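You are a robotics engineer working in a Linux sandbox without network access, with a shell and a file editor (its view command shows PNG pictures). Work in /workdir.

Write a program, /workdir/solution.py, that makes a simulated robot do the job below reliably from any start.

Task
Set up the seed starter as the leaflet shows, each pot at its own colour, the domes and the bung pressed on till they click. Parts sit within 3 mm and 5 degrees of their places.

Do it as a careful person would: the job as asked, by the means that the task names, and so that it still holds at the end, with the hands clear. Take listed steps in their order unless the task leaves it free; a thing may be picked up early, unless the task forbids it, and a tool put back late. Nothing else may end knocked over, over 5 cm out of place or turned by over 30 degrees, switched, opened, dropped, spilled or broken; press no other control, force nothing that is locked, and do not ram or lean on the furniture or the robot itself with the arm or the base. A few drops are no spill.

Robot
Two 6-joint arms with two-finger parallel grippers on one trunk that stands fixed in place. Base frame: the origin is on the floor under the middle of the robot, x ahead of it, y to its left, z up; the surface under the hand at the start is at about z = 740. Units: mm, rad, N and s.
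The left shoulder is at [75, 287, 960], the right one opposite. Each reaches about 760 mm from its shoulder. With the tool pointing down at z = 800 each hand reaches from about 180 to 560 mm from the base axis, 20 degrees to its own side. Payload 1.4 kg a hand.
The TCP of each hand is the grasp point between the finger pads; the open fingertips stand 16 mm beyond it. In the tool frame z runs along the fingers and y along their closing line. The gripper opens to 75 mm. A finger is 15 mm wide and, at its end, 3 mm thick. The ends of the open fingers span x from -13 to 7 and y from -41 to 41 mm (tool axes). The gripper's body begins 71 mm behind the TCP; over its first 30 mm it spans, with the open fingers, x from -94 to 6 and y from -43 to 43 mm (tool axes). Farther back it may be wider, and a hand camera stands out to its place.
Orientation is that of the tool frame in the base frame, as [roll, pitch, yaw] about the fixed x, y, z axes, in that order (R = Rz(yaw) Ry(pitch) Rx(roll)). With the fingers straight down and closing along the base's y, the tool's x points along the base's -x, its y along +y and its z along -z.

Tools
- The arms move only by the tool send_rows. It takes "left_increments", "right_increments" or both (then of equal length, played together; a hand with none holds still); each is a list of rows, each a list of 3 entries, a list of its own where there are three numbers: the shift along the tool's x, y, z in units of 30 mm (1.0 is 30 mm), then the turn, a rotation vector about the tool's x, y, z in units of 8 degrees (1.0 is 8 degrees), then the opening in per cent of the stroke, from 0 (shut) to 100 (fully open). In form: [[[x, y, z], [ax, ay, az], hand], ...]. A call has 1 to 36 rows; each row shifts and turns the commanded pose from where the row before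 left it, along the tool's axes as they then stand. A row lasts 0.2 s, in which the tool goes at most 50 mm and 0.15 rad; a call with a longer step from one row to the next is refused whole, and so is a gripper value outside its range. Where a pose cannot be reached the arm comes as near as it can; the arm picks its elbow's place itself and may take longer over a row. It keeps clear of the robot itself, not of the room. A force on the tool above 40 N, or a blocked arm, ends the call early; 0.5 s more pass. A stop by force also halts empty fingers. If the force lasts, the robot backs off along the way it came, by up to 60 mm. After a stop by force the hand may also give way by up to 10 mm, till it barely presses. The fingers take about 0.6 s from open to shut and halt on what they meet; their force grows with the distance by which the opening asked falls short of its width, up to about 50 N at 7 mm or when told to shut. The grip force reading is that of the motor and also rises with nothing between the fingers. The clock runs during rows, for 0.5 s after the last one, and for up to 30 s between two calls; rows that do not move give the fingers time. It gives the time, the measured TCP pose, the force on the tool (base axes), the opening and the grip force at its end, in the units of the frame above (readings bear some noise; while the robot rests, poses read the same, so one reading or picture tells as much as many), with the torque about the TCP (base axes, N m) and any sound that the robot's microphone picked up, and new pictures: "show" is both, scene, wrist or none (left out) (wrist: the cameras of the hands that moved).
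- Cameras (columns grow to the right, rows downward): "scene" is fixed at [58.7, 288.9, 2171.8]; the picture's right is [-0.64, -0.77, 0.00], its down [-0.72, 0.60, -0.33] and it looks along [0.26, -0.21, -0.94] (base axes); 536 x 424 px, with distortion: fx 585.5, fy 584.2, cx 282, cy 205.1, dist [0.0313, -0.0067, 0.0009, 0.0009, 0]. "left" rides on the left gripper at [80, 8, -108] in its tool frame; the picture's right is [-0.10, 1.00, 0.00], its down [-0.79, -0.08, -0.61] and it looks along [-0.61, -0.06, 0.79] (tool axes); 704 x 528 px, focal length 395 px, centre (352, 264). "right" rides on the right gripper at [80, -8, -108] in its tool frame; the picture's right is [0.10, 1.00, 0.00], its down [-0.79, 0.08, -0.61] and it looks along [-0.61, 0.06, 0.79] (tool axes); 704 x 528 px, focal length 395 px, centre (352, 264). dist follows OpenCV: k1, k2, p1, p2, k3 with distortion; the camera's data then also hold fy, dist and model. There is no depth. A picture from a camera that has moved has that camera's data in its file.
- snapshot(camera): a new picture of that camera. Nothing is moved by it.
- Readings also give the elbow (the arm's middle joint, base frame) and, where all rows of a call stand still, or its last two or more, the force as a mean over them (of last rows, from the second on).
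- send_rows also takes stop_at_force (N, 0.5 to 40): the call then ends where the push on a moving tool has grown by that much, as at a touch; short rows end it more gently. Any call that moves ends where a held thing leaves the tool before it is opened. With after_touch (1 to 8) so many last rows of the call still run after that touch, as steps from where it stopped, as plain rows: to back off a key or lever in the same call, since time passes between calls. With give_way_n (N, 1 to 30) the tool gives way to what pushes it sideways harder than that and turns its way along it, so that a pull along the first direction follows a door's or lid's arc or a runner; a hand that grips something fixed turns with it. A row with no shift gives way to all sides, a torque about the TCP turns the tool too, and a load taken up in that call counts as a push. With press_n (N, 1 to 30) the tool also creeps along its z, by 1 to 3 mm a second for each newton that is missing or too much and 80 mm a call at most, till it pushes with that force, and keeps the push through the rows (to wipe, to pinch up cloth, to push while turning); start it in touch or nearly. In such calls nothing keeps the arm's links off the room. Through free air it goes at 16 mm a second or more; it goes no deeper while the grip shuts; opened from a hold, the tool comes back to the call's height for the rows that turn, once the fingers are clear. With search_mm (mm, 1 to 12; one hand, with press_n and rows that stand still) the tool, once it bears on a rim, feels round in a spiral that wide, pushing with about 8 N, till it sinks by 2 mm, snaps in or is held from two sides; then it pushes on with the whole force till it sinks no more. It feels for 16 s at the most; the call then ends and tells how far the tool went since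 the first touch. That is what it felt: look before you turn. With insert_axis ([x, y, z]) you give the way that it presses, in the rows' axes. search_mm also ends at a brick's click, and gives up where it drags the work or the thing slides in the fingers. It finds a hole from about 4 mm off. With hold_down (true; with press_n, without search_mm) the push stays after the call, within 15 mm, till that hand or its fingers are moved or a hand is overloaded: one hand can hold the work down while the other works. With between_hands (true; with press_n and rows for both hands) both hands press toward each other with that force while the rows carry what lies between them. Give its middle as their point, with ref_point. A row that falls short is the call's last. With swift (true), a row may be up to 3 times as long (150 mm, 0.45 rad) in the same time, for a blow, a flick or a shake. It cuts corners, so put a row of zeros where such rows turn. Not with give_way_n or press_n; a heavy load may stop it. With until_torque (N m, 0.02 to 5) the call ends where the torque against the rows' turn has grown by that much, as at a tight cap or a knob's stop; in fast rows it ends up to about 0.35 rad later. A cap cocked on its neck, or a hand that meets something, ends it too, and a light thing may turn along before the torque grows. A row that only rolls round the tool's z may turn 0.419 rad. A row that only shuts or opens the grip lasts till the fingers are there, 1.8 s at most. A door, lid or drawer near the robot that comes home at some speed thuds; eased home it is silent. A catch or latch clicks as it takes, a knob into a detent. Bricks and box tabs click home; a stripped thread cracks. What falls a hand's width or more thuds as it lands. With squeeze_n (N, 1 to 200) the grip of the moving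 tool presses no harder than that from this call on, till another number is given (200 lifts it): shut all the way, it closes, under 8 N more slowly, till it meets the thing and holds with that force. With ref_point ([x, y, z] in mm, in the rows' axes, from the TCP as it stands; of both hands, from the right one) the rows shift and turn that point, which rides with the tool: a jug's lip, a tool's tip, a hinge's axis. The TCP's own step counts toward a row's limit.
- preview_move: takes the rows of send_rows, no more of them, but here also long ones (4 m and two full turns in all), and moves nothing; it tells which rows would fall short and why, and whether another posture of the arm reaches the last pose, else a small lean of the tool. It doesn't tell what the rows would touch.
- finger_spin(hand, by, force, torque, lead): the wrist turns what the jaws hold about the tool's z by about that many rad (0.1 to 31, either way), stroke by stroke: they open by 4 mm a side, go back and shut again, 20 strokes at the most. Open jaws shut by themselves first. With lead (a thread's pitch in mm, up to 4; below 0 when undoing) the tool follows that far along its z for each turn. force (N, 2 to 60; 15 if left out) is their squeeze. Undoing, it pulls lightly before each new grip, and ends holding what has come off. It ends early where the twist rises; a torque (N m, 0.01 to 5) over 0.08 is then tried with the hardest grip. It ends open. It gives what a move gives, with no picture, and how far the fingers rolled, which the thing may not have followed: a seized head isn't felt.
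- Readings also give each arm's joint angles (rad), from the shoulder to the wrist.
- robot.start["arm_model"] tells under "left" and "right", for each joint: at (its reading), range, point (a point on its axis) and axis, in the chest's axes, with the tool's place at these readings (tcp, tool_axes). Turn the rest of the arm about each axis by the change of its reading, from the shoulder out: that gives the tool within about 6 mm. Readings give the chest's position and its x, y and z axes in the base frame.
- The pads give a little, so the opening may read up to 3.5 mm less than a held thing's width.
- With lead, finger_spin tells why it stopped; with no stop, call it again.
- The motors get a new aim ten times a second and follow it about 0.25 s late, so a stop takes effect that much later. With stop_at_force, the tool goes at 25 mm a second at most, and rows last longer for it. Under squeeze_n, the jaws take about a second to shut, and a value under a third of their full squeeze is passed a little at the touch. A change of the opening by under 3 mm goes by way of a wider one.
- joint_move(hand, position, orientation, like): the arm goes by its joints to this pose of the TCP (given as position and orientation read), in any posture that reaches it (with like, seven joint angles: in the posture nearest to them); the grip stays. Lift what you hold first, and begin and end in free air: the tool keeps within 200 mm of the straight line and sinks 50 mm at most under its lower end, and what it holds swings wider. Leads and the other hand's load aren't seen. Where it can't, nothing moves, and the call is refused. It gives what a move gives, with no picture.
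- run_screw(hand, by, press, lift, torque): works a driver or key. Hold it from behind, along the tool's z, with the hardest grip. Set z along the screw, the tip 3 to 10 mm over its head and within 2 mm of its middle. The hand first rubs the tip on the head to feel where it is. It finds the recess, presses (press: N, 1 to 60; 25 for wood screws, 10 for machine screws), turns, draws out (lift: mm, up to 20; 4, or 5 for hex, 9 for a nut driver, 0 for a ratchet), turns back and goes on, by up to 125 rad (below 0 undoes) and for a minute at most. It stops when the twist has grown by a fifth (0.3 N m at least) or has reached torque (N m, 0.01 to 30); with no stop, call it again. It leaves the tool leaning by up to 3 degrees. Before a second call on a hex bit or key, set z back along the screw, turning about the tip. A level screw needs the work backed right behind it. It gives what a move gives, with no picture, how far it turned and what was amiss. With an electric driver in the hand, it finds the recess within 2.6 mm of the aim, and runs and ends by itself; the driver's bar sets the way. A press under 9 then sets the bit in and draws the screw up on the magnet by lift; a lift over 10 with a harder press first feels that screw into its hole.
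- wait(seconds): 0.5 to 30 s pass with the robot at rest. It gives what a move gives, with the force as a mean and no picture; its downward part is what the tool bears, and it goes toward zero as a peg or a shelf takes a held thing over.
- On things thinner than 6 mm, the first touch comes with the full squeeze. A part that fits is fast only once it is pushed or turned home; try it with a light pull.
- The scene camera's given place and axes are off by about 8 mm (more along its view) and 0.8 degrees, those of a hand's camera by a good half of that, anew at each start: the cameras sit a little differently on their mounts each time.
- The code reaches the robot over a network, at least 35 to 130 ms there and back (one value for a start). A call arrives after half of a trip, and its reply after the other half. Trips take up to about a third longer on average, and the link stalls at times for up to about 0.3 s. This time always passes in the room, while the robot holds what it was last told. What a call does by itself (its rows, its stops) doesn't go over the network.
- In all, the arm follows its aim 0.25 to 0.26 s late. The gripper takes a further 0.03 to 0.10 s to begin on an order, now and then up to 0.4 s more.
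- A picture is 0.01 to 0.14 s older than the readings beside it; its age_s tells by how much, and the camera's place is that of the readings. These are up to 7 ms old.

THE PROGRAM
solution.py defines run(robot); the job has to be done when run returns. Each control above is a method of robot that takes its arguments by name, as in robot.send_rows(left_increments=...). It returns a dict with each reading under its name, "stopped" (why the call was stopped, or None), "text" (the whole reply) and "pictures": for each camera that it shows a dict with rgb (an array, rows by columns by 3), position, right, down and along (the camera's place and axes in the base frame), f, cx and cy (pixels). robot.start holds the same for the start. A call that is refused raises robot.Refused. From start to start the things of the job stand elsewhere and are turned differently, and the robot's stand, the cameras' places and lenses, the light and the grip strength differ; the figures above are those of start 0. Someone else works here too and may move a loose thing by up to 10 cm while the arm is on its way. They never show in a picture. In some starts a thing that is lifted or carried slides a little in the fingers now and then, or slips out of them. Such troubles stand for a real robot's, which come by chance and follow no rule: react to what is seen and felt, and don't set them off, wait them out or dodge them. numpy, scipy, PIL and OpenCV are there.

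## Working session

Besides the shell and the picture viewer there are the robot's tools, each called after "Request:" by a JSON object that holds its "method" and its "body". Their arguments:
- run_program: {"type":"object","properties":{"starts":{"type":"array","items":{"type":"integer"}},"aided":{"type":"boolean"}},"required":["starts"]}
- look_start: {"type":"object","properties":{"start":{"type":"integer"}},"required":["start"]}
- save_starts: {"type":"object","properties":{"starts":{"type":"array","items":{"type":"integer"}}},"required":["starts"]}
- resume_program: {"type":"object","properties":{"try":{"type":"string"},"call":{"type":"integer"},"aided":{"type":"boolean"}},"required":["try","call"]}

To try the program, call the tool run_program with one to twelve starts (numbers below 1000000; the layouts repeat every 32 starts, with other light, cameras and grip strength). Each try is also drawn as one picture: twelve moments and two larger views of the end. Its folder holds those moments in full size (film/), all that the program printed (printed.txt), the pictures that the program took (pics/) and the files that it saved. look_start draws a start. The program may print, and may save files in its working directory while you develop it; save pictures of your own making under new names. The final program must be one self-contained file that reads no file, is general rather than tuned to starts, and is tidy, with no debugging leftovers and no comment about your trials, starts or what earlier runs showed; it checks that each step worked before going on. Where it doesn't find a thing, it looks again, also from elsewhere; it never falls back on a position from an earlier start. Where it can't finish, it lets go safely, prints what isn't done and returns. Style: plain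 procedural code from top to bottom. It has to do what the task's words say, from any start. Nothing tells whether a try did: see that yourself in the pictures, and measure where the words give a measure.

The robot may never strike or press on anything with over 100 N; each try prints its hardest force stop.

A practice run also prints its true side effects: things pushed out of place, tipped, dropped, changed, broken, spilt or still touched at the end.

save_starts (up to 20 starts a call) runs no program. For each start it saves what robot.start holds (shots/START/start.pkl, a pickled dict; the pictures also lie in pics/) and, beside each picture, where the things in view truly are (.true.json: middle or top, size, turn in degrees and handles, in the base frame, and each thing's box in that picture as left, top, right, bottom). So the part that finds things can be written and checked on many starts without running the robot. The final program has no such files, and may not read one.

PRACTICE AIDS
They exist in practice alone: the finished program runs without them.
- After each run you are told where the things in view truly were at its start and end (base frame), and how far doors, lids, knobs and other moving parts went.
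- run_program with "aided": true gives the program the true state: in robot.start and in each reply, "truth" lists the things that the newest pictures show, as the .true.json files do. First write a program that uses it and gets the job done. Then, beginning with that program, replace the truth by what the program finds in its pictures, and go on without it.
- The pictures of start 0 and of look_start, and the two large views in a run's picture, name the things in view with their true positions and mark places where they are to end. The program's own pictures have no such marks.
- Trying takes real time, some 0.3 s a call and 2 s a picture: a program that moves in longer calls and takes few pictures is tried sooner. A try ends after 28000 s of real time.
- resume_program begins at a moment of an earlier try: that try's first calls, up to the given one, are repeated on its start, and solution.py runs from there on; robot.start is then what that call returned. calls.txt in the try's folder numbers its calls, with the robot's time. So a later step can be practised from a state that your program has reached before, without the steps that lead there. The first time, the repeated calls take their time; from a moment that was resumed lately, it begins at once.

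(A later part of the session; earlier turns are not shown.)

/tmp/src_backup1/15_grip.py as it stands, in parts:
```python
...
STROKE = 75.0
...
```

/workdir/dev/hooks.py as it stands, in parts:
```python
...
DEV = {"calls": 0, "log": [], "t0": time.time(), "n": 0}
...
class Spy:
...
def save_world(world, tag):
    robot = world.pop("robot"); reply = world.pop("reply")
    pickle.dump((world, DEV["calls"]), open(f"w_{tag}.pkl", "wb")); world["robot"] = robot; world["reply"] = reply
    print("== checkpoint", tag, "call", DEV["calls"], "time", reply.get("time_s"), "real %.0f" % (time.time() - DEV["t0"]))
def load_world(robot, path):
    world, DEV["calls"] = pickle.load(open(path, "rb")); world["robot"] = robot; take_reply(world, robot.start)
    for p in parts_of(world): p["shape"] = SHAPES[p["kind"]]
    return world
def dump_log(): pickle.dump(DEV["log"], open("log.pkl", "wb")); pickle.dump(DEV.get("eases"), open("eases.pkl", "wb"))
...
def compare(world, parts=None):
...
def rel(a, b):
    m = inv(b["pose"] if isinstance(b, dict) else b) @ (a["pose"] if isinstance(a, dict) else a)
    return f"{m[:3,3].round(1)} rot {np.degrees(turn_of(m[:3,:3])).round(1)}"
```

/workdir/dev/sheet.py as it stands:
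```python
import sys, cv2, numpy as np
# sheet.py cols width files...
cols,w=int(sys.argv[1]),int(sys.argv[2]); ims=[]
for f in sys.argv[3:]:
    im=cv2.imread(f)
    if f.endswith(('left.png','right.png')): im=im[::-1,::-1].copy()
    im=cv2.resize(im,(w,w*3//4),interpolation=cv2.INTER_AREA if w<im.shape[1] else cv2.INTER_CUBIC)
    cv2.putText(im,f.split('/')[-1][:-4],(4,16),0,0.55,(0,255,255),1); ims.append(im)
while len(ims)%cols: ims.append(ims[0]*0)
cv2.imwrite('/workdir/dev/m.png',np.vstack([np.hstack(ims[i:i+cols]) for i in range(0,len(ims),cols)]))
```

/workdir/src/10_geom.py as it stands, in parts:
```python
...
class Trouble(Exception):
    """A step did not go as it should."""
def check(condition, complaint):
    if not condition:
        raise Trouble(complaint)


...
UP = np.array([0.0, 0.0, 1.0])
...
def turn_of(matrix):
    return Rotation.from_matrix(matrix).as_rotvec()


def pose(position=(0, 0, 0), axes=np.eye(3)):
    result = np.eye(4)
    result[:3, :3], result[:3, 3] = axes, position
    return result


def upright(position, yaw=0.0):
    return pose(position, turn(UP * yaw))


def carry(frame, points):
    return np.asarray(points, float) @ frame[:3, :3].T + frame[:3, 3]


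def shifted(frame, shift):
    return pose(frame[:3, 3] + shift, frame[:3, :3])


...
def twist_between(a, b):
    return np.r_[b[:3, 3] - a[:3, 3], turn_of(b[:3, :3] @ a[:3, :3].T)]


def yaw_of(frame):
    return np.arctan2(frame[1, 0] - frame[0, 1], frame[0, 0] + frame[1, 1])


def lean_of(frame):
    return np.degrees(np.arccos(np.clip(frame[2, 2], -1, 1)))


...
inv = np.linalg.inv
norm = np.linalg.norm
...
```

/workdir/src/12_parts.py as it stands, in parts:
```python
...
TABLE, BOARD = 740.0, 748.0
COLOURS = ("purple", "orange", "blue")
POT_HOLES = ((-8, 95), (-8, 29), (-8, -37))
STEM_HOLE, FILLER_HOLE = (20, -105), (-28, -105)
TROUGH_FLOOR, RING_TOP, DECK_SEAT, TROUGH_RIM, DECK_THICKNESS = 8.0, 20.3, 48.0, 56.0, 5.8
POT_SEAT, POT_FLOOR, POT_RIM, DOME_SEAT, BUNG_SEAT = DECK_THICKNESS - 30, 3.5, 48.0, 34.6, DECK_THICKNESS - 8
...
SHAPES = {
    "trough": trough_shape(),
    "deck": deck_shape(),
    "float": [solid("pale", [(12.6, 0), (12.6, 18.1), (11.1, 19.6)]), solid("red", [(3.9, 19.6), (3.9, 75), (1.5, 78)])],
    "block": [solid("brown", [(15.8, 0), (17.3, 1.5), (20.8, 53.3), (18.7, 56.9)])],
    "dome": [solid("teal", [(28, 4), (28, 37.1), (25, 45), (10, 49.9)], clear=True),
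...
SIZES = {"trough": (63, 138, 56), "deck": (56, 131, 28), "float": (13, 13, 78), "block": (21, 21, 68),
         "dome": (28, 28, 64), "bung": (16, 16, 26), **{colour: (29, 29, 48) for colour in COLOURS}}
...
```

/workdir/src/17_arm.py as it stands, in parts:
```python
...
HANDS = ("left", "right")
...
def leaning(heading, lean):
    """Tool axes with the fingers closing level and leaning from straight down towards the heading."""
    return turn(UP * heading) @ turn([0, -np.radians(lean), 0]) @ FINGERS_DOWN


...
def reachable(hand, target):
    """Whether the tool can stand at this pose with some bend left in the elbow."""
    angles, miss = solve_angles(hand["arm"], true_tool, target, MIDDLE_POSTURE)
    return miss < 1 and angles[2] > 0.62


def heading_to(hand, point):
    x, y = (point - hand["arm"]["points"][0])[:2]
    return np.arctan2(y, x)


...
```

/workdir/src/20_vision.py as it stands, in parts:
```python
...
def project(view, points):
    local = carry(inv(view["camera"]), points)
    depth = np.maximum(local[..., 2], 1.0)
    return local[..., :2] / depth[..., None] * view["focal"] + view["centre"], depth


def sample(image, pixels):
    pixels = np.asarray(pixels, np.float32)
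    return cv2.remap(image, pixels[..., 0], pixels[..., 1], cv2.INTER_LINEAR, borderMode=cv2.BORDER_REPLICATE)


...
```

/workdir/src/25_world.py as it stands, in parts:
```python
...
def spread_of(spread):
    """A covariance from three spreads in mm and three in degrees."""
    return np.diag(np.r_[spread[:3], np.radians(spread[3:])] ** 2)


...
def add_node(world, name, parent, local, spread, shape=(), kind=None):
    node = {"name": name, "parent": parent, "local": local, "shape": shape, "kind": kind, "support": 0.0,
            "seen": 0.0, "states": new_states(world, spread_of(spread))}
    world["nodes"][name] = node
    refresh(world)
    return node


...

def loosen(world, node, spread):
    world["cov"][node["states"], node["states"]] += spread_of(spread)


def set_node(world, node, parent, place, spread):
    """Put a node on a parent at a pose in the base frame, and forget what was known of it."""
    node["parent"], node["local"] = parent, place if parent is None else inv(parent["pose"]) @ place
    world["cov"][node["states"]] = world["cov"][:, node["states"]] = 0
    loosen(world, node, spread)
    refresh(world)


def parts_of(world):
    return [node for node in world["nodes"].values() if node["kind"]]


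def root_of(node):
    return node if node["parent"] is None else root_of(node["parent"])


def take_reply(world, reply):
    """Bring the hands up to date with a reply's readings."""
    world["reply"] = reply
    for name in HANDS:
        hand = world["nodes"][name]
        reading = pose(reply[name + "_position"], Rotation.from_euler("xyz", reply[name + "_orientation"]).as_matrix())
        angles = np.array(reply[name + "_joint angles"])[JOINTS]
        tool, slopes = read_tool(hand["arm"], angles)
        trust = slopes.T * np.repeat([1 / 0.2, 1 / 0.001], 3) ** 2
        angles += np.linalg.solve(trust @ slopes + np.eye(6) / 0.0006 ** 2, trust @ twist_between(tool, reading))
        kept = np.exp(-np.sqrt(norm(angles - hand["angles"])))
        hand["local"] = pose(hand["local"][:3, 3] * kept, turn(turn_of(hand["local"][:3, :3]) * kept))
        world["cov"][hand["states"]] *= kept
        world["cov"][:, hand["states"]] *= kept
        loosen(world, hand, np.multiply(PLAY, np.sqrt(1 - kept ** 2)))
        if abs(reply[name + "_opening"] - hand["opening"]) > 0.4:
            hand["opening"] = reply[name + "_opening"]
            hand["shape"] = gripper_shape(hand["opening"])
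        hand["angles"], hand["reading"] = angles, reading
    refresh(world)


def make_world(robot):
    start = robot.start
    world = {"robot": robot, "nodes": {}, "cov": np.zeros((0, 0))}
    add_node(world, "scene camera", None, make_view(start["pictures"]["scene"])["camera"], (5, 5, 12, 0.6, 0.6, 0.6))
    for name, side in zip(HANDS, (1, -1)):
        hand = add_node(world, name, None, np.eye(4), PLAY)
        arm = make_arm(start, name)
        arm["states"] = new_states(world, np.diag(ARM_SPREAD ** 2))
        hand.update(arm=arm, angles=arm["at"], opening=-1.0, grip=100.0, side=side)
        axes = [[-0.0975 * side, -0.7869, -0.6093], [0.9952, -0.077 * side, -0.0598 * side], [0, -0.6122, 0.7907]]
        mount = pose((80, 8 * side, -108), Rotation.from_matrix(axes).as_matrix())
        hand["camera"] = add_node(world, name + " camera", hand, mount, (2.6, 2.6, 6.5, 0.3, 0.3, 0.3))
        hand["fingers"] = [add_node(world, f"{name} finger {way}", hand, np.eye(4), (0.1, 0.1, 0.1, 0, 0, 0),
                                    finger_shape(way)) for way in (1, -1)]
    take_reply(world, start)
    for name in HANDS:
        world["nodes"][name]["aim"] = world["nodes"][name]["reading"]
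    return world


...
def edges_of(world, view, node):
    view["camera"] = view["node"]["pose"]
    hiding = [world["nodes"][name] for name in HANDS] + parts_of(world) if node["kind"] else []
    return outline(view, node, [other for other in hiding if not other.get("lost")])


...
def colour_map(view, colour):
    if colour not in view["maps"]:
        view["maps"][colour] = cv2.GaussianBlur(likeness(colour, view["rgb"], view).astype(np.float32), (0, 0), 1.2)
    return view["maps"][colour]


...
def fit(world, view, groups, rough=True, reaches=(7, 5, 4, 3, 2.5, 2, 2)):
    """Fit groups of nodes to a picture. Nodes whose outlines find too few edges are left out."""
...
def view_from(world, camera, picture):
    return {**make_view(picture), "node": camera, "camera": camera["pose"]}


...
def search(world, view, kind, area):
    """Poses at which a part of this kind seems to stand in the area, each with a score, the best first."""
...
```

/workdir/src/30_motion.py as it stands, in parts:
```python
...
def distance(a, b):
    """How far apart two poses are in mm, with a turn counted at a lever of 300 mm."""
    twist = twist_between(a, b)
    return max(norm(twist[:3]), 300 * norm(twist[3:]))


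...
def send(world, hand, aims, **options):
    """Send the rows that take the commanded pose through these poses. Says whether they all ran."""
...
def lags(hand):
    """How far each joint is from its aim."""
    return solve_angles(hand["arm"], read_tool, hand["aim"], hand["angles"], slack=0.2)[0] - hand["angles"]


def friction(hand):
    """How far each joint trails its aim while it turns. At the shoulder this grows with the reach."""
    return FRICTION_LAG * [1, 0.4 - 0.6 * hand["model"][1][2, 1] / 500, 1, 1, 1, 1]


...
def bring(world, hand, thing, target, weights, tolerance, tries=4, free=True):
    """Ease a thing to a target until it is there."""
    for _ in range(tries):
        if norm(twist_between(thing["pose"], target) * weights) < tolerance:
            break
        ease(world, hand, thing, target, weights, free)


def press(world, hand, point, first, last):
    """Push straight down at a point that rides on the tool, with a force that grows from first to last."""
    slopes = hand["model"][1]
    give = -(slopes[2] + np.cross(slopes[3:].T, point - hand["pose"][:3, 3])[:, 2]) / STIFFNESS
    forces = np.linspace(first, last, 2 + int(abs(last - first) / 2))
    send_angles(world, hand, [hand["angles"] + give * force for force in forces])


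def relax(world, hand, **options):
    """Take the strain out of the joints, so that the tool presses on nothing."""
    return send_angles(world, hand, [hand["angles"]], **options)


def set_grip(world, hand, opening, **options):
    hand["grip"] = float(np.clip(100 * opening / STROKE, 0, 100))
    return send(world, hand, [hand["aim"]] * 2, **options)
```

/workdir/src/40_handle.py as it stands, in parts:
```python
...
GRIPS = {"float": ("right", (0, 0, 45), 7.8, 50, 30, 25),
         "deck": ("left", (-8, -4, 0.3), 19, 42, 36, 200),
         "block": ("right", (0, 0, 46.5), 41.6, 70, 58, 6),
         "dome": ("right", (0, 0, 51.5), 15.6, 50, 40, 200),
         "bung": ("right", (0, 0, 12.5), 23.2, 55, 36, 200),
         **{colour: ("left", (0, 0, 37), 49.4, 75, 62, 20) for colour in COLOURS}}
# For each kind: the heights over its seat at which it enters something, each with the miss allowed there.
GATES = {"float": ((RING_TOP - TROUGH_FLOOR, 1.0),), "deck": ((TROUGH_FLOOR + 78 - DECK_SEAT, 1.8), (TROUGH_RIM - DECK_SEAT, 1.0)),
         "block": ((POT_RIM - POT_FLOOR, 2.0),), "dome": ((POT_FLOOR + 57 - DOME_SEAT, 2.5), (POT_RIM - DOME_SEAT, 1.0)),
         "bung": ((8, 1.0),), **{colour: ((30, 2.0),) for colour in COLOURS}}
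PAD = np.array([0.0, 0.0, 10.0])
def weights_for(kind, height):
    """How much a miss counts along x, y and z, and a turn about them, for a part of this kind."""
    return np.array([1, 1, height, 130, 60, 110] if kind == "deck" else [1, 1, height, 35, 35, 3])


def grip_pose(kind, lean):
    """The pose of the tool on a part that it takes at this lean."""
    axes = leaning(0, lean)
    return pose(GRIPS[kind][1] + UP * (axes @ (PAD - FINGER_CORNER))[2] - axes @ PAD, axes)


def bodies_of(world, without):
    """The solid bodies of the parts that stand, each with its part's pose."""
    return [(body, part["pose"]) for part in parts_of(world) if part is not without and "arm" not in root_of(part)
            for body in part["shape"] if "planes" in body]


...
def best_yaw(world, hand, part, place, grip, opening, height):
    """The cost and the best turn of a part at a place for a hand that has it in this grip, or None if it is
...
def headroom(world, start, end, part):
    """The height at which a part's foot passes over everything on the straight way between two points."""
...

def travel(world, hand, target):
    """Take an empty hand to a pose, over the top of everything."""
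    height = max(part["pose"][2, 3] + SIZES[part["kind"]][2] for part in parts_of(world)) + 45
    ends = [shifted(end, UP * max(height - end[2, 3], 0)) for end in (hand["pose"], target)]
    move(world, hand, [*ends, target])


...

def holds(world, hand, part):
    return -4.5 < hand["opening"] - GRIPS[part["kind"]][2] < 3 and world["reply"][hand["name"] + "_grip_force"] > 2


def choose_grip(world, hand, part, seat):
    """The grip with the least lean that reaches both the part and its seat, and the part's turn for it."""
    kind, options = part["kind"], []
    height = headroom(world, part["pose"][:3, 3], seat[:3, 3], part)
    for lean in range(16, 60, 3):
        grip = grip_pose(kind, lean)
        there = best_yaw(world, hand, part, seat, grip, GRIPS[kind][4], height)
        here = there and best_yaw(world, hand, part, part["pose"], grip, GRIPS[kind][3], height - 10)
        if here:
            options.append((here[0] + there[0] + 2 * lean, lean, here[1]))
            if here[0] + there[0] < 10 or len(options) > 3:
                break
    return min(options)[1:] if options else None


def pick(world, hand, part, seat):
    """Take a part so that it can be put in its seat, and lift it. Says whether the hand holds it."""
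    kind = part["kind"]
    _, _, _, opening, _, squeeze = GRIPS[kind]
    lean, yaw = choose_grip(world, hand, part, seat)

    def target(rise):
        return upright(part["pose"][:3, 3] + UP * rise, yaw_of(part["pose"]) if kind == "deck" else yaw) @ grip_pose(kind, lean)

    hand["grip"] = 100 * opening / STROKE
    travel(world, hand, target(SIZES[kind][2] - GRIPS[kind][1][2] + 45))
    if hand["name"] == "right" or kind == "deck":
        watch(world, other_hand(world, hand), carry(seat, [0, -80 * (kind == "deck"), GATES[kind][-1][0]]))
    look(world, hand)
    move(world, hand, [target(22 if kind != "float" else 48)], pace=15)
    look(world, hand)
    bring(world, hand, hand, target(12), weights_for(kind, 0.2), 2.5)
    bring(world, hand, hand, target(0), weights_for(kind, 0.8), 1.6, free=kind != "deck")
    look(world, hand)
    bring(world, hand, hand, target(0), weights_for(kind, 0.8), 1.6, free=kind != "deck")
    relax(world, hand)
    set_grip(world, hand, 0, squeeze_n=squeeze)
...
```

```bash
cd /workdir; python3 - <<'E'
import pickle
L=pickle.load(open('/workdir/runs/019_start5/log.pkl','rb'))
seen=set()
for i,(n,k,r) in enumerate(L):
    for l in r['text'].split('\n'):
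        if not l.startswith(('left_','right_','chest','time_s','right joints','left joints','stop')): print(i+180,'>>',l)
print([t for t in L[-1][2]['truth'] if 'dome' in t['name']][:2])
E
sed -n '/held_dome1/,/in_dome1/p' runs/019_start5/printed.txt | cut -c1-130 | grep -v "fit v"; cd runs/019_start5; python3 ../../dev/sheet.py 2 750 $(ls v3[01]* | tail -2) v338* v201*
```

```text
316 >> heard: snap
[{'name': 'seedling dome', 'centre': [549.0, 164.0, 830.0], 'size': [56.0, 56.0, 64.0], 'yaw': -60.0, 'tilt': 0, 'foot_top_z': [798.0, 862.0]}, {'name': 'seedling dome', 'centre': [623.0, -230.0, 780.0], 'size': [56.0, 56.0, 64.0], 'yaw': -90.0, 'tilt': 0, 'foot_top_z': [748.0, 812.0]}]
== checkpoint held_dome1 call 287 time 525.2 real 309
 288 move right [539. 156. 917.] err [ 0.5 -1.3 -0.4] [ 0.1 -0.1  0.1] elb 0.63
 290 ease dome 1 [ 1.9 -2.2 21.2] -> [ 0.5  1.3 -1.7] [-0.5  0.5  1.7] .+---- F [0.8, 0.0, 0.6]
 293 ease dome 1 [0.1 0.9 8.8] -> [-2.3 -2.8 -3.9] [-2.   1.5  1.9] .+-+.- F [-2.1, -2.0, -0.5]
 294 ease dome 1 [-2.3 -2.8 -2.4] -> [-0.  -0.3  0.8] [-1.3  1.1  1.6] ..--.+ F [0.7, 0.1, -0.5]
 294 ease dome 1 [-0.  -0.3  0.8] -> [-0.  -0.3  0.8] [-1.3  1.1  1.6] ...... F [0.7, 0.1, -0.5]
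 294 ease dome 1 [-0.  -0.3  0.8] -> [-0.  -0.3  0.8] [-1.3  1.1  1.6] ...... F [0.7, 0.1, -0.5]
 294 ease dome 1 [-0.  -0.3  0.8] -> [-0.  -0.3  0.8] [-1.3  1.1  1.6] ...... F [0.7, 0.1, -0.5]
 297 ease dome 1 [-0.8 -0.2  0.2] -> [-1.6 -1.8 -2.2] [-1.9  1.2  2. ] ..+..- F [-1.9, -2.3, -1.0]
 298 ease dome 1 [-1.6 -1.8 -2.2] -> [2.7 2.4 3.1] [-0.9  0.4  1.8] .+--.+ F [-1.4, -0.4, -0.9]
 299 ease dome 1 [2.7 2.4 3.1] -> [-2.6 -2.5  1.2] [-1.9  1.6  1.9] ..-+.. F [-1.9, -0.6, -0.5]
 300 ease dome 1 [-2.6 -2.5  1.2] -> [0.7 0.2 5.2] [-1.3  0.9  1.8] .+--.. F [-4.3, -3.3, -1.2]
 303 ease dome 1 [0.3 0.2 5.4] -> [-0.2 -1.5 -4.2] [-1.8  1.4  1.8] .++-.. F [4.5, 4.4, 1.6]
 304 ease dome 1 [-0.2 -1.5 -4.2] -> [0.6 1.9 7.5] [-0.7  1.   1.4] .--+.+ F [7.2, 7.2, -0.7]
 305 ease dome 1 [0.6 1.9 7.5] -> [-1.6 -2.5 -4.2] [-2.   1.5  1.9] .++-+- F [2.0, 1.4, 0.9]
 306 ease dome 1 [-1.6 -2.5 -4.2] -> [ 2.   1.2 -1.9] [-0.8  1.1  1.3] ..+-.+ F [4.9, 4.8, -0.2]
 309 ease dome 1 [ 0.7  1.4 -3.4] -> [-2.1 -2.2 -0.7] [-2.   1.4  1.8] .--+.- F [5.9, 6.4, -0.3]
 310 ease dome 1 [-2.1 -2.2 -0.7] -> [2.2 3.4 8.3] [-0.9  0.3  1.8] ..--.+ F [5.1, 5.1, -0.1]
 311 ease dome 1 [2.2 3.4 8.3] -> [-2.8 -2.2 -5.2] [-2.4  1.5  2.2] .+++.- F [-8.0, -6.2, -1.4]
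 312 ease dome 1 [-2.8 -2.2 -5.2] -> [ 0.5  1.3 -1.1] [-1.6  0.8  2.1] ..--.+ F [5.3, 3.3, 0.8]
 315 ease dome 1 [ 0.6 -0.1  9.2] -> [-0.4  0.8 -0.9] [-1.8  1.3  1.7] .++-++ F [1.6, 0.4, 1.0]
   call 316 send_rows None ['heard: snap']
 316 ease dome 1 [-0.4  0.8  8.5] -> [1.1 2.6 1.3] [-1.8  1.2  2. ] .+---- F [0.6, 0.8, 3.0]
inserted True [-0.9  2.7 -0.7] rot [-1.7  1.5 86.5]
== checkpoint in_dome1 call 316 time 577.0 real 383
```

View /workdir/dev/m.png

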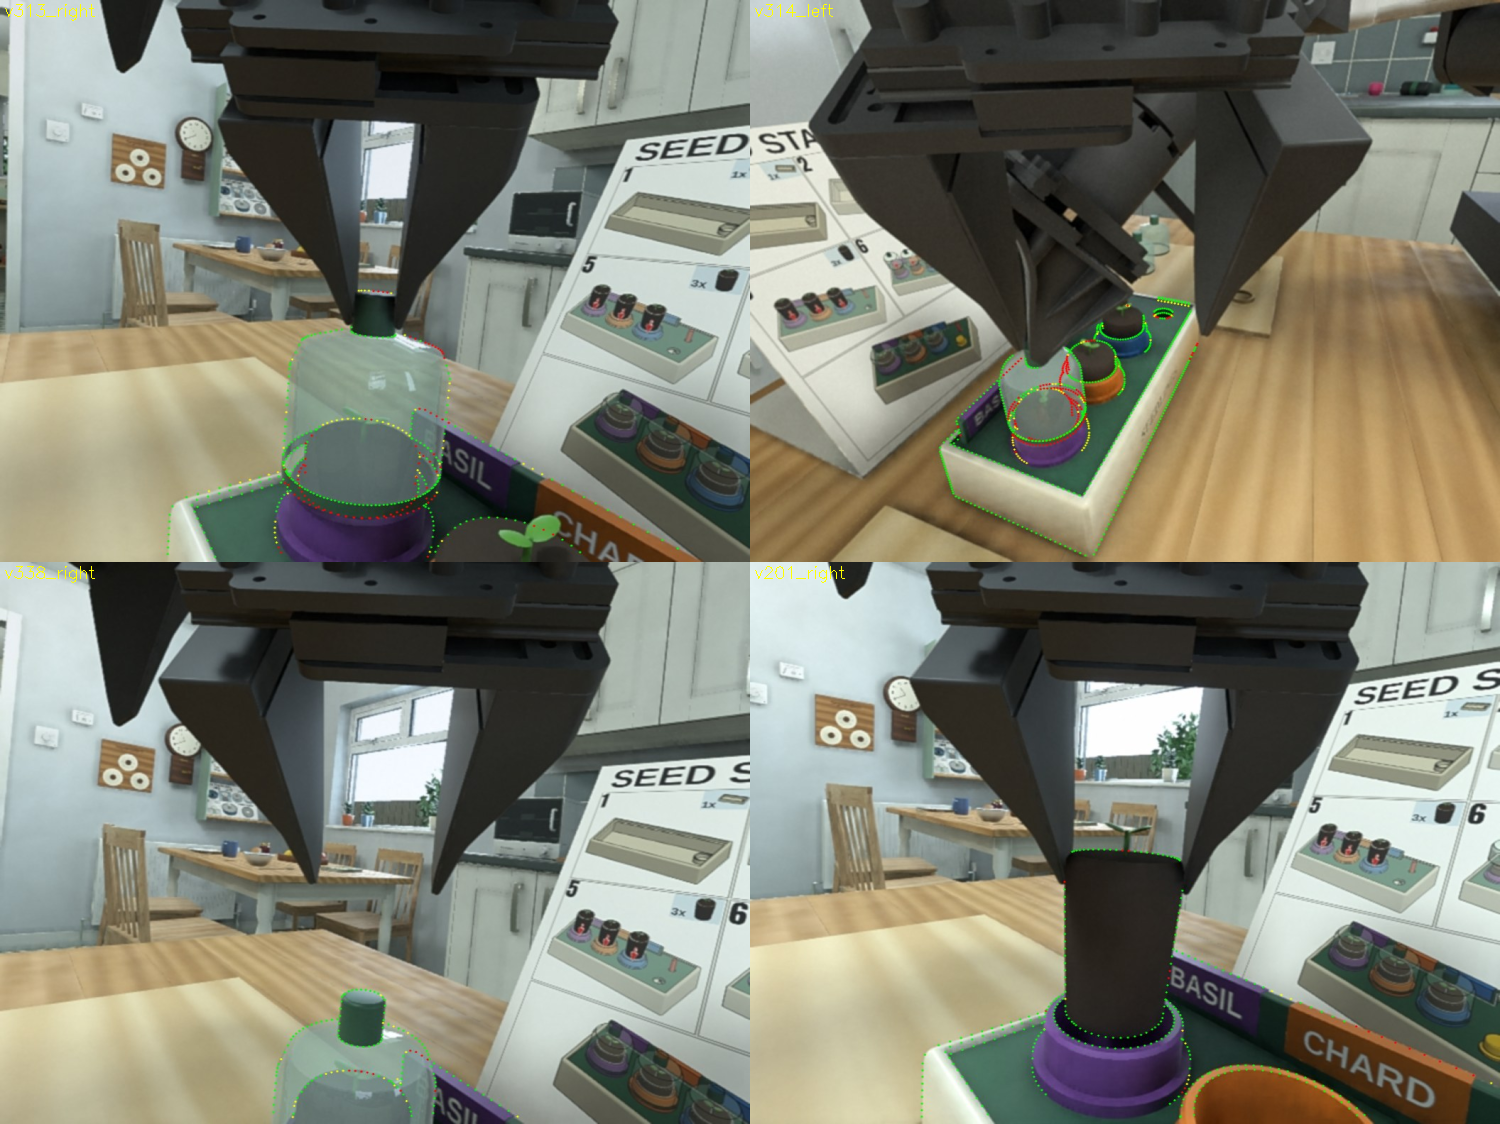

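```bash
cd /workdir; python3 - <<'E'
def sub(path, old, new, n=1):
    s=open(path).read(); assert s.count(old)==n, (path, old, s.count(old)); open(path,'w').write(s.replace(old,new))
sub('src/25_world.py','''def loosen(world, node, spread):
    world["cov"][node["states"], node["states"]] += spread_of(spread)
''','''def loosen(world, node, spread, pivot=(0, 0, 0)):
    """Allow that a node has shifted, and turned about a pivot, by so many mm and degrees along its own axes."""
    about = np.eye(6)
    about[:3, 3:] = np.cross(np.eye(3), pivot)
    world["cov"][node["states"], node["states"]] += about @ spread_of(spread) @ about.T


def remember(world):
    return world["cov"].copy(), [(entry, dict(entry)) for node in world["nodes"].values()
                                 for entry in (node, node.get("arm", node))]


def restore(world, memory):
    world["cov"] = memory[0].copy()
    for entry, values in memory[1]:
        entry.update(values)
''')
sub('src/25_world.py','''"seen": 0.0, "states"''','''"seen": 0.0, "lost": False, "states"''')
sub('src/25_world.py','''    return [node for node in world["nodes"].values() if node["kind"]]
''','''    """The parts whose places are known."""
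    return [node for node in world["nodes"].values() if node["kind"] and not root_of(node)["lost"]]
''')
sub('src/25_world.py','[other for other in hiding if not other.get("lost")]','hiding')
sub('src/25_world.py','''    node["parent"], node["local"] = parent, place if parent is None else inv(parent["pose"]) @ place
''','''    node.update(parent=parent, local=place if parent is None else inv(parent["pose"]) @ place, lost=False)
''')
sub('src/25_world.py','''    world["reply"] = reply
''','''    world["reply"] = reply
    world["clicks"] += any(word in str(reply.get("heard")) for word in ("snap", "click"))
''')
sub('src/25_world.py','"cov": np.zeros((0, 0))}','"cov": np.zeros((0, 0)), "clicks": 0}')
sub('src/30_motion.py','''    forces = np.linspace(first, last, 2 + int(abs(last - first) / 2))
''','''    forces = [*np.linspace(first, last, 2 + int(abs(last - first) / 2)), last, last]
''')
sub('src/30_motion.py','''def relax(world, hand, **options):
    """Take the strain out of the joints, so that the tool presses on nothing."""
    return send_angles(world, hand, [hand["angles"]], **options)
''','''def relax(world, hand):
    """Take the strain out of the joints, so that the tool presses on nothing."""
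    send_angles(world, hand, [hand["angles"]])
''')
sub('src/30_motion.py','''    return send(world, hand, [hand["aim"]] * 2, **options)''','''    send(world, hand, [hand["aim"]] * 2, **options)


def travel(world, hand, target):
    """Take an empty hand to a pose, over the top of everything."""
    height = max([BOARD + 80] + [part["pose"][2, 3] + SIZES[part["kind"]][2] for part in standing(world)]) + 45
    ends = [shifted(end, UP * max(height - end[2, 3], 0)) for end in (hand["pose"], target)]
    move(world, hand, [*ends, target])


def park(world, hand):
    rest = pose((270, 450 * hand["side"], 970), leaning(0.5 * hand["side"], 5))
    if distance(hand["pose"], rest) > 40:
        travel(world, hand, rest)


def other_hand(world, hand):
    return world["nodes"][HANDS[hand["side"] > 0]]''')
sub('src/25_world.py','''def root_of(node):''','''def standing(world):
    return [part for part in parts_of(world) if "arm" not in root_of(part)]


def root_of(node):''')
E
cat > src/35_look.py <<'E'


# ---------------------------------------------------------------- looking

KIT = ("trough", "deck", *COLOURS, "bung", "block", "block", "block", "dome", "dome", "dome", "float")
WORK_AREA = (280, 720, -480, 600)


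def take_view(world, hand=None):
    """A new picture from a hand's camera, or from the scene camera."""
    if hand is None:
        return view_from(world, world["nodes"]["scene camera"], world["robot"].snapshot(camera="scene")["pictures"]["scene"])
    send(world, hand, [hand["aim"]], show="wrist")
    return view_from(world, hand["camera"], world["reply"]["pictures"][hand["name"]])


def look(world, hand):
    """Take a picture with this hand and fit the parts to it, in groups that move together."""
    view = take_view(world, hand)
    still = standing(world)
    fit(world, view, [still] + [[part] for part in parts_of(world) if "arm" in root_of(part)])
    return view


def shows(part, support=0.5):
    """Whether the last picture showed the part where it is taken to be."""
    return not root_of(part)["lost"] and part["seen"] > 6 and part["support"] > support


def view_pose(point, heading, lean, away, below, aside=0.0):
    """A tool pose whose camera sees a point from some way off, some degrees below the picture's middle."""
    axes = leaning(heading + aside, lean)
    down = np.radians(52.3 - lean + below)
    eye = point - away * np.array([np.cos(heading) * np.cos(down), np.sin(heading) * np.cos(down), -np.sin(down)])
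    return pose(eye - axes @ [80, 0, -108], axes)


def look_at(world, hand, point, swing=0.0, away=370):
    """Look at a point from above and from the hand's own side."""
    targets = [view_pose(point, heading_to(hand, point) + swing, lean, away, 14) for lean in range(15, 45, 5)]
    travel(world, hand, next((target for target in targets if reachable(hand, target)), targets[-1]))
    return look(world, hand)


def learn_camera(world, hand):
    """Find how a hand's camera sits on its mount from the edges of the open fingers over the bare table."""
    for x, y in ((330, 130), (300, 220), (330, 60)):
        move(world, hand, [pose((x, y * hand["side"], 900), leaning(-0.5 * hand["side"], -10))])
        loosen(world, hand["camera"], (2, 2, 4, 0, 0, 0))
        fit(world, take_view(world, hand), [[finger] for finger in hand["fingers"]])
        if min(finger["support"] for finger in hand["fingers"]) > 0.7:
            break


def overlap(kind, place, other):
    """Whether a part of this kind at this pose would stand where another part is."""
    (small, small_place), (large, large_place) = sorted([(kind, place), (other["kind"], other["pose"])],
                                                        key=lambda pair: SIZES[pair[0]][1])
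    offset = (inv(large_place) @ small_place)[:2, 3]
    return (abs(offset) < np.add(SIZES[large][:2], 0.4 * SIZES[small][0])).all()


def free_places(world, view, part, area):
    """Where in an area a picture seems to show this part, clear of the others, the likeliest place first."""
    others = [other for other in standing(world) if root_of(other) is not part]
    return [place for score, place in search(world, view, part["kind"], area)
            if score > 0.2 and not any(overlap(part["kind"], place, other) for other in others)]


def suppose(world, part, place, across, up):
    set_node(world, part, None, place, (across, across, up, 0.1, 0.1, 5 if SIZES[part["kind"]][1] > 100 else 0))


def find_in(world, view, part):
    """Search a hand's picture for a part that is not where it was. Says whether it is found."""
    memory = remember(world)
    for place in free_places(world, view, part, WORK_AREA)[:3]:
        suppose(world, part, place, 10, 5)
        fit(world, view, [[part]], rough=False)
        if shows(part, 0.62) and abs(part["pose"][2, 3] - (TABLE + BOARD) / 2) < 12:
            return True
        restore(world, memory)
    return False


def locate(world, hand, part):
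    """Make sure where a loose part is: look where it was, then from other sides, then all over the table."""
    last = part["pose"][:3, 3] + UP * 20
    for swing in (0, 0.45, -0.45):
        view = look_at(world, hand, last, swing)
        if shows(part, 0.6) or find_in(world, view, part):
            return
    part["lost"] = True
    park(world, hand)
    park(world, other_hand(world, hand))
    hints = [place[:2, 3] for place in free_places(world, take_view(world), part, WORK_AREA)[:2]]
    for x, y in hints + [(x, y * hand["side"]) for x in (420, 580) for y in (400, 200, 0)]:
        if find_in(world, look_at(world, hand, np.array([x, y, BOARD + 20])), part):
            return
    raise Trouble(f"the {part['kind']} is not to be found")


def survey(world):
    """Find the parts roughly in the scene camera's picture, then closely with each hand's camera."""
    view = take_view(world)
    for i, kind in enumerate(KIT):
        name = f"{kind} {KIT[:i + 1].count(kind)}" if KIT.count(kind) > 1 else kind
        part = add_node(world, name, None, upright((500, 0, BOARD)), np.zeros(6), SHAPES[kind], kind)
        part["lost"] = True
        for place in free_places(world, view, part, WORK_AREA)[:1]:
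            suppose(world, part, place, 50, 0.3)
    fit(world, view, [parts_of(world)], rough=False, reaches=(3, 2.5, 2, 2, 2))
    for name in HANDS:
        hand = world["nodes"][name]
        for y in (40 + 280 * hand["side"], 50 + 60 * hand["side"]):
            look_at(world, hand, np.array([520, y, BOARD + 20]))
        park(world, hand)


def read_labels(world, hand):
    """The colour of the label behind each of the deck's pot holes."""
    deck = world["nodes"]["deck"]
    for swing in (0, 0.4, -0.4):
        view = look_at(world, hand, carry(deck["pose"], [0, 29, 15]), swing, 330)
        if not shows(deck):
            locate(world, hand, deck)
            continue
        order = []
        for _, y in POT_HOLES:
            points = carry(deck["pose"], [[45, y + across, z] for across in range(-22, 23, 4) for z in (11, 14, 20, 23)])
            shares = {colour: sample(colour_map(view, colour), project(view, points[None])[0]).mean() for colour in COLOURS}
            order += [colour for colour in COLOURS if shares[colour] > max(0.1, 0.7 * sum(shares.values()))]
        if sorted(order) == sorted(COLOURS):
            return order
    raise Trouble("the deck's labels cannot be read")
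E
python3 - <<'E'
s=open('/workdir/src/40_handle.py').read()
s=s.replace('''for part in parts_of(world) if part is not without and "arm" not in root_of(part)
''','''for part in standing(world) if part is not without
''')
s=s.replace('''GATES = {"float": ((RING_TOP - TROUGH_FLOOR, 1.0),), "deck": ((TROUGH_FLOOR + 78 - DECK_SEAT, 1.8), (TROUGH_RIM - DECK_SEAT, 1.0)),
         "block": ((POT_RIM - POT_FLOOR, 2.0),), "dome": ((POT_FLOOR + 57 - DOME_SEAT, 2.5), (POT_RIM - DOME_SEAT, 1.0)),
         "bung": ((8, 1.0),), **{colour: ((30, 2.0),) for colour in COLOURS}}''','''GATES = {"float": ((RING_TOP - TROUGH_FLOOR, 1.3),), "block": ((POT_RIM - POT_FLOOR, 2.5),), "bung": ((8, 1.3),),
         "deck": ((TROUGH_FLOOR + 78 - DECK_SEAT, 2.0), (TROUGH_RIM - DECK_SEAT, 1.5)),
         "dome": ((POT_FLOOR + 57 - DOME_SEAT, 3.0), (POT_RIM - DOME_SEAT, 1.8)),
         **{colour: ((30, 2.5),) for colour in COLOURS}}''')
s=s[:s.index('def travel(')]+'''def holds(world, hand, part):
    return -4.5 < hand["opening"] - GRIPS[part["kind"]][2] < 3 and world["reply"][hand["name"] + "_grip_force"] > 2


def has_helper(kind):
    """Whether the other hand's camera watches a part of this kind go in. Pots have room enough without."""
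    return kind not in COLOURS


def place_helper(world, helper, kind, seat):
    """Set the idle hand where its camera sees the seat from the side, or out of the way."""
    point = carry(seat, [0, -80 * (kind == "deck"), GATES[kind][-1][0]])
    target = view_pose(point, -0.9 * helper["side"], 25, 340, 18, -0.2 * helper["side"])
    if not has_helper(kind):
        park(world, helper)
    elif distance(helper["pose"], target) > 45:
        travel(world, helper, target)


def choose_grip(world, hand, part, seat):
    """The grip with the least lean that reaches both the part and its seat, and the part's turn for it."""
    kind, options = part["kind"], []
    height = headroom(world, part["pose"][:3, 3], seat[:3, 3], part)
    for lean in range(16, 62, 3):
        grip = grip_pose(kind, lean)
        there = best_yaw(world, hand, part, seat, grip, GRIPS[kind][4], height)
        here = there and best_yaw(world, hand, part, part["pose"], grip, GRIPS[kind][3], height - 10)
        if here:
            options.append((here[0] + there[0] + 2 * lean, lean, here[1]))
            if here[0] + there[0] < 10 or len(options) > 3:
                break
    check(options, f"the {kind} is out of reach")
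    return min(options)[1:]


def look_at_held(world, hand, part, cameras):
    """Measure how the held part sits in the fingers and stands to the rest, with these hands' cameras."""
    check(holds(world, hand, part), f"the {part['kind']} has slipped out")
    flat, pivot = part["kind"] == "deck", GRIPS[part["kind"]][1]
    loosen(world, part, (0.7, 0.5, 0.7, 1.5, 1.5, flat), pivot)
    for camera in cameras:
        view = look(world, camera)
        if camera is hand and not shows(part, 0.65):
            loosen(world, part, (4, 1, 4, 5, 10, 4 * flat), pivot)
            fit(world, view, [[part]])
            check(shows(part, 0.4), f"the {part['kind']} is not seen in the fingers")


def pick(world, hand, part, seat):
    """Take a part so that it can be put in its seat, and lift it."""
    kind, helper = part["kind"], other_hand(world, hand)
    _, spot, _, opening, _, squeeze = GRIPS[kind]
    lean, yaw = choose_grip(world, hand, part, seat)

    def place():
        return upright(part["pose"][:3, 3], yaw_of(part["pose"]) if kind == "deck" else yaw)

    def target(rise):
        return shifted(place() @ grip_pose(kind, lean), UP * rise)

    def confirm():
        view = look(world, hand)
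        if not shows(part):
            part["lost"] = not find_in(world, view, part)
            raise Trouble(f"the {kind} is not where it was")

    top = max(SIZES[kind][2] - spot[2], 10) * (kind != "deck")
    hand["grip"] = 100 * opening / STROKE
    if norm((helper["pose"] - target(0))[:2, 3]) < 220:
        park(world, helper)
    travel(world, hand, target(top + 50))
    if part["parent"] is None:
        place_helper(world, helper, kind, seat)
    confirm()
    move(world, hand, [target(top + 18)], pace=15)
    confirm()
    bring(world, hand, hand, target(top + 8), weights_for(kind, 0.1), 3)
    bring(world, hand, hand, target(0), weights_for(kind, 0.8), 1.8, free=kind != "deck")
    confirm()
    bring(world, hand, hand, target(0), weights_for(kind, 0.8), 1.8, free=kind != "deck")
    relax(world, hand)
    set_grip(world, hand, 0, squeeze_n=squeeze)
    check(holds(world, hand, part), f"the fingers missed the {kind}")
    part["home"] = place() if part["parent"] is None else part["home"]
    set_node(world, part, hand, place(), (1.2, 2, 0.7, 1, 1, 2 * (kind == "deck")))
    move(world, hand, [shifted(hand["pose"], UP * 30)], pace=8)
    look_at_held(world, hand, part, [hand])


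def carry_over(world, hand, part, goal):
    """Carry the held part upright over everything to above a pose. Gives the part's turn there."""
    height = headroom(world, part["pose"][:3, 3], goal[:3, 3], part)
    best = best_yaw(world, hand, part, goal, inv(part["local"]), GRIPS[part["kind"]][4], height)
    yaw = best[1] if best else yaw_of(goal) if part["kind"] == "deck" else heading_to(hand, goal[:3, 3])
    ends = [upright([*part["pose"][:2, 3], height], yaw_of(part["pose"])), upright([*goal[:2, 3], height], yaw)]
    move(world, hand, [end @ inv(part["local"]) for end in ends], pace=22)
    return yaw


def insert(world, hand, part, holder, spot):
    """Carry the held part over its seat and let it down into it, all the way."""
    kind = part["kind"]
    cameras = [hand, other_hand(world, hand)] if has_helper(kind) else [hand]

    def target(rise):
        place = holder["pose"] @ pose(spot + UP * rise)
        return place if kind == "deck" else upright(place[:3, 3], yaw)

    def rise():
        return (part["pose"] - target(0))[2, 3]

    def enters(gate):
        for _ in range(3):
            ease(world, hand, part, target(gate - 7), weights_for(kind, 0.3), free=False)
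            if rise() < gate - 3.5:
                return True
        return False

    yaw = carry_over(world, hand, part, holder["pose"] @ pose(spot))
    look_at_held(world, hand, part, cameras)
    for gate, allowed in GATES[kind]:
        for attempt in range(6):
            if rise() > gate + 35:
                move(world, hand, [target(gate + 20) @ inv(part["local"])], pace=12)
            if attempt:
                ease(world, hand, part, shifted(part["pose"], UP * 8), weights_for(kind, 1), free=False)
            bring(world, hand, part, target(gate + 6), weights_for(kind, 0.3), allowed + 1)
            if attempt or allowed < 2.5:
                look_at_held(world, hand, part, cameras)
            bring(world, hand, part, target(gate + 6), weights_for(kind, 0.2), allowed)
            if enters(gate):
                break
        else:
            raise Trouble(f"the {kind} does not go in")
    for _ in range(4):
        if rise() > 1.5:
            ease(world, hand, part, target(max(rise() - 22, -2)), weights_for(kind, 0.5), free=False)
    check(holds(world, hand, part), f"the {kind} has slipped out")


def press_home(world, hand, part, clicks):
    """Press the held part down, harder and harder until a click is heard."""
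    force = 0
    while force < 22 and (world["clicks"] == clicks or not force):
        press(world, hand, part["pose"][:3, 3], force, force + 4)
        force += 4
    press(world, hand, part["pose"][:3, 3], force, 0)


def let_go(world, hand, part, holder):
    relax(world, hand)
    set_grip(world, hand, GRIPS[part["kind"]][4])
    set_node(world, part, holder, part["pose"], (1.5, 1.5, 2, 2, 2, part["kind"] == "deck"))
    ease(world, hand, hand, shifted(hand["pose"], UP * 20), weights_for(part["kind"], 0.3))
    move(world, hand, [shifted(hand["pose"], UP * 25)], pace=15)


def seated(part, holder, spot):
    offset = inv(holder["pose"] @ pose(spot)) @ part["pose"]
    return norm(offset[:2, 3]) < 3.5 and abs(offset[2, 3]) < 2.5 and lean_of(offset) < 4
'''
open('/workdir/src/40_handle.py','w').write(s)
E
cat > src/50_main.py <<'E'


# ---------------------------------------------------------------- the job


def next_part(world, kind, holder):
    """The loose part of this kind that is nearest to where it is to go."""
    loose = [node for node in world["nodes"].values() if node["kind"] == kind and node["parent"] is None]
    return min(loose, key=lambda part: (part["lost"], norm((part["pose"] - holder["pose"])[:2, 3])))


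def get_clear(world, hand, part):
    """After a trouble, keep hold of what is held; otherwise open the hand and lift it clear."""
    if part["parent"] is hand and holds(world, hand, part):
        return
    if part["parent"] is hand:
        set_node(world, part, None, upright([*part["pose"][:2, 3], BOARD]), np.zeros(6))
        part["lost"] = True
    relax(world, hand)
    if hand["grip"] == 0:
        set_grip(world, hand, GRIPS[part["kind"]][3])


def fit_part(world, kind, holder, spot):
    """Put one part of this kind in its seat on the holder, and see that it sits there."""
    hand, part, spot = world["nodes"][GRIPS[kind][0]], next_part(world, kind, holder), np.array(spot, float)
    for _ in range(6):
        try:
            if part["lost"]:
                locate(world, hand, part)
            if part["parent"] is not hand:
                pick(world, hand, part, holder["pose"] @ pose(spot))
            clicks = world["clicks"]
            insert(world, hand, part, holder, spot)
            if kind in ("dome", "bung"):
                press_home(world, hand, part, clicks)
            let_go(world, hand, part, holder)
            under = holder
            while under is not None:
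                loosen(world, under, (0.7, 0.7, 0.1, 0.1, 0.1, 0.2))
                under = under["parent"]
            look(world, hand)
            if has_helper(kind):
                look(world, other_hand(world, hand))
            check(seated(part, holder, spot), f"the {kind} does not sit right")
            check(kind not in ("dome", "bung") or world["clicks"] > clicks, f"the {kind} did not click")
            return
        except Trouble as trouble:
            print(f"Trying again: {trouble}.")
            get_clear(world, hand, part)
    raise Trouble(f"the {kind} could not be put in")


def run(robot):
    world = make_world(robot)
    nodes = world["nodes"]
    try:
        for name in HANDS:
            learn_camera(world, nodes[name])
            park(world, nodes[name])
        survey(world)
        colours = read_labels(world, nodes["left"])
        fit_part(world, "float", nodes["trough"], (*STEM_HOLE, TROUGH_FLOOR))
        fit_part(world, "deck", nodes["trough"], (0, 0, DECK_SEAT))
        for colour, hole in zip(colours, POT_HOLES):
            fit_part(world, colour, nodes["deck"], (*hole, POT_SEAT))
        for kind, height in (("block", POT_FLOOR), ("dome", DOME_SEAT)):
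            for colour in colours:
                fit_part(world, kind, nodes[colour], (0, 0, height))
        fit_part(world, "bung", nodes["deck"], (*FILLER_HOLE, BUNG_SEAT))
        print("The seed starter is set up.")
    except Trouble as trouble:
        print(f"Not done: {trouble}.")
    for name in HANDS:
        park(world, nodes[name])
E
cat > dev/trace.py <<'E'


def state(world, hand):
    r = world["reply"]; n = hand["name"]
    return f"F {r[n+'_force']} open {r[n+'_opening']} gf {r[n+'_grip_force']} elb {hand['angles'][2]:.2f}"
def _tw(t): return f"{t[:3]} {np.degrees(t[3:])}"
_ease, _move, _press, _choose, _set_grip, _fit_part, _look_at_held, _seated, _run, _survey, _insert = ease, move, press, choose_grip, set_grip, fit_part, look_at_held, seated, run, survey, insert
_send_angles = send_angles
def send_angles(world, hand, path, **k):
    DEV["path"] = path; return _send_angles(world, hand, path, **k)
def ease(world, hand, thing, target, weights, free=True):
    q = hand["angles"].copy(); b = twist_between(target, thing["pose"]); DEV["path"] = None; w = friction(hand); l0 = lags(hand); _ease(world, hand, thing, target, weights, free)
    if DEV["path"] is None: return
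    if free: DEV.setdefault("eases", []).append(dict(hand=hand["name"], thing=thing["name"], q0=q, q1=hand["angles"].copy(), path=np.array(DEV["path"]), sag=np.zeros(6), w=w, l0=l0, J=hand["model"][1], before=b, after=twist_between(target, thing["pose"])))
    print(f" {DEV['calls']} ease{'' if free else '!'} {thing['name']} {b[:3]} -> {_tw(twist_between(target, thing['pose']))} {''.join('+' if d > .0015 else '-' if d < -.0015 else '.' for d in hand['angles'] - q)} F {world['reply'][hand['name']+'_force']}")
def move(world, hand, targets, *a, **k):
    r = _move(world, hand, targets, *a, **k)
    print(f" {DEV['calls']} move {hand['name']} {targets[-1][:3,3].round()} err {_tw(twist_between(targets[-1], hand['pose']))} elb {hand['angles'][2]:.2f}"); return r
def press(world, hand, point, a, b):
    r = _press(world, hand, point, a, b); print(f" {DEV['calls']} press {b} z {hand['pose'][2,3]:.1f}", state(world, hand)); return r
def choose_grip(world, hand, part, seat):
    t = time.time(); r = _choose(world, hand, part, seat); print(f" grip {part['name']} lean {r[0]} yaw {r[1]:.2f} {time.time()-t:.1f}s"); return r
def set_grip(world, hand, opening, **k):
    r = _set_grip(world, hand, opening, **k); print(f" {DEV['calls']} set_grip {opening}", state(world, hand)); return r
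def look_at_held(world, hand, part, cameras):
    before = part["local"].copy(); _look_at_held(world, hand, part, cameras); d = inv(before) @ part["local"]
    print(f"  held {part['name']} change {carry(d, GRIPS[part['kind']][1]) - GRIPS[part['kind']][1]} {np.degrees(turn_of(d[:3,:3]))} open {hand['opening']}")
def seated(part, holder, spot):
    r = _seated(part, holder, spot); print("  seated", r, part["name"], rel(part, holder["pose"] @ pose(spot))); compare(DEV["world"], [part, holder]); return r
def survey(world):
    DEV["world"] = world; _survey(world); compare(world); print("  lost:", [n for n, p in world["nodes"].items() if p["lost"]])
def insert(world, hand, part, holder, spot):
    save_world(world, "held%d" % DEV["calls"]); _insert(world, hand, part, holder, spot)
def fit_part(world, kind, holder, spot):
    DEV["world"] = world; print("=====", kind, "on", holder["name"]); save_world(world, "at%d" % DEV["calls"]); _fit_part(world, kind, holder, spot)
def run(robot):
    try: _run(Spy(robot))
    finally: dump_log(); print("real time %.0f" % (time.time() - DEV["t0"]))
E
sed -i 's/    for p in parts_of(world): p\["shape"\]/    DEV["world"] = world\n    for p in [n for n in world["nodes"].values() if n["kind"]]: p["shape"]/' dev/hooks.py
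sed -i 's/pickle.dump((world, DEV\["calls"\])/pickle.dump((world, DEV["calls"])/' dev/hooks.py
dev/build.sh dev/trace.py
```

```text
1494 solution.py
```

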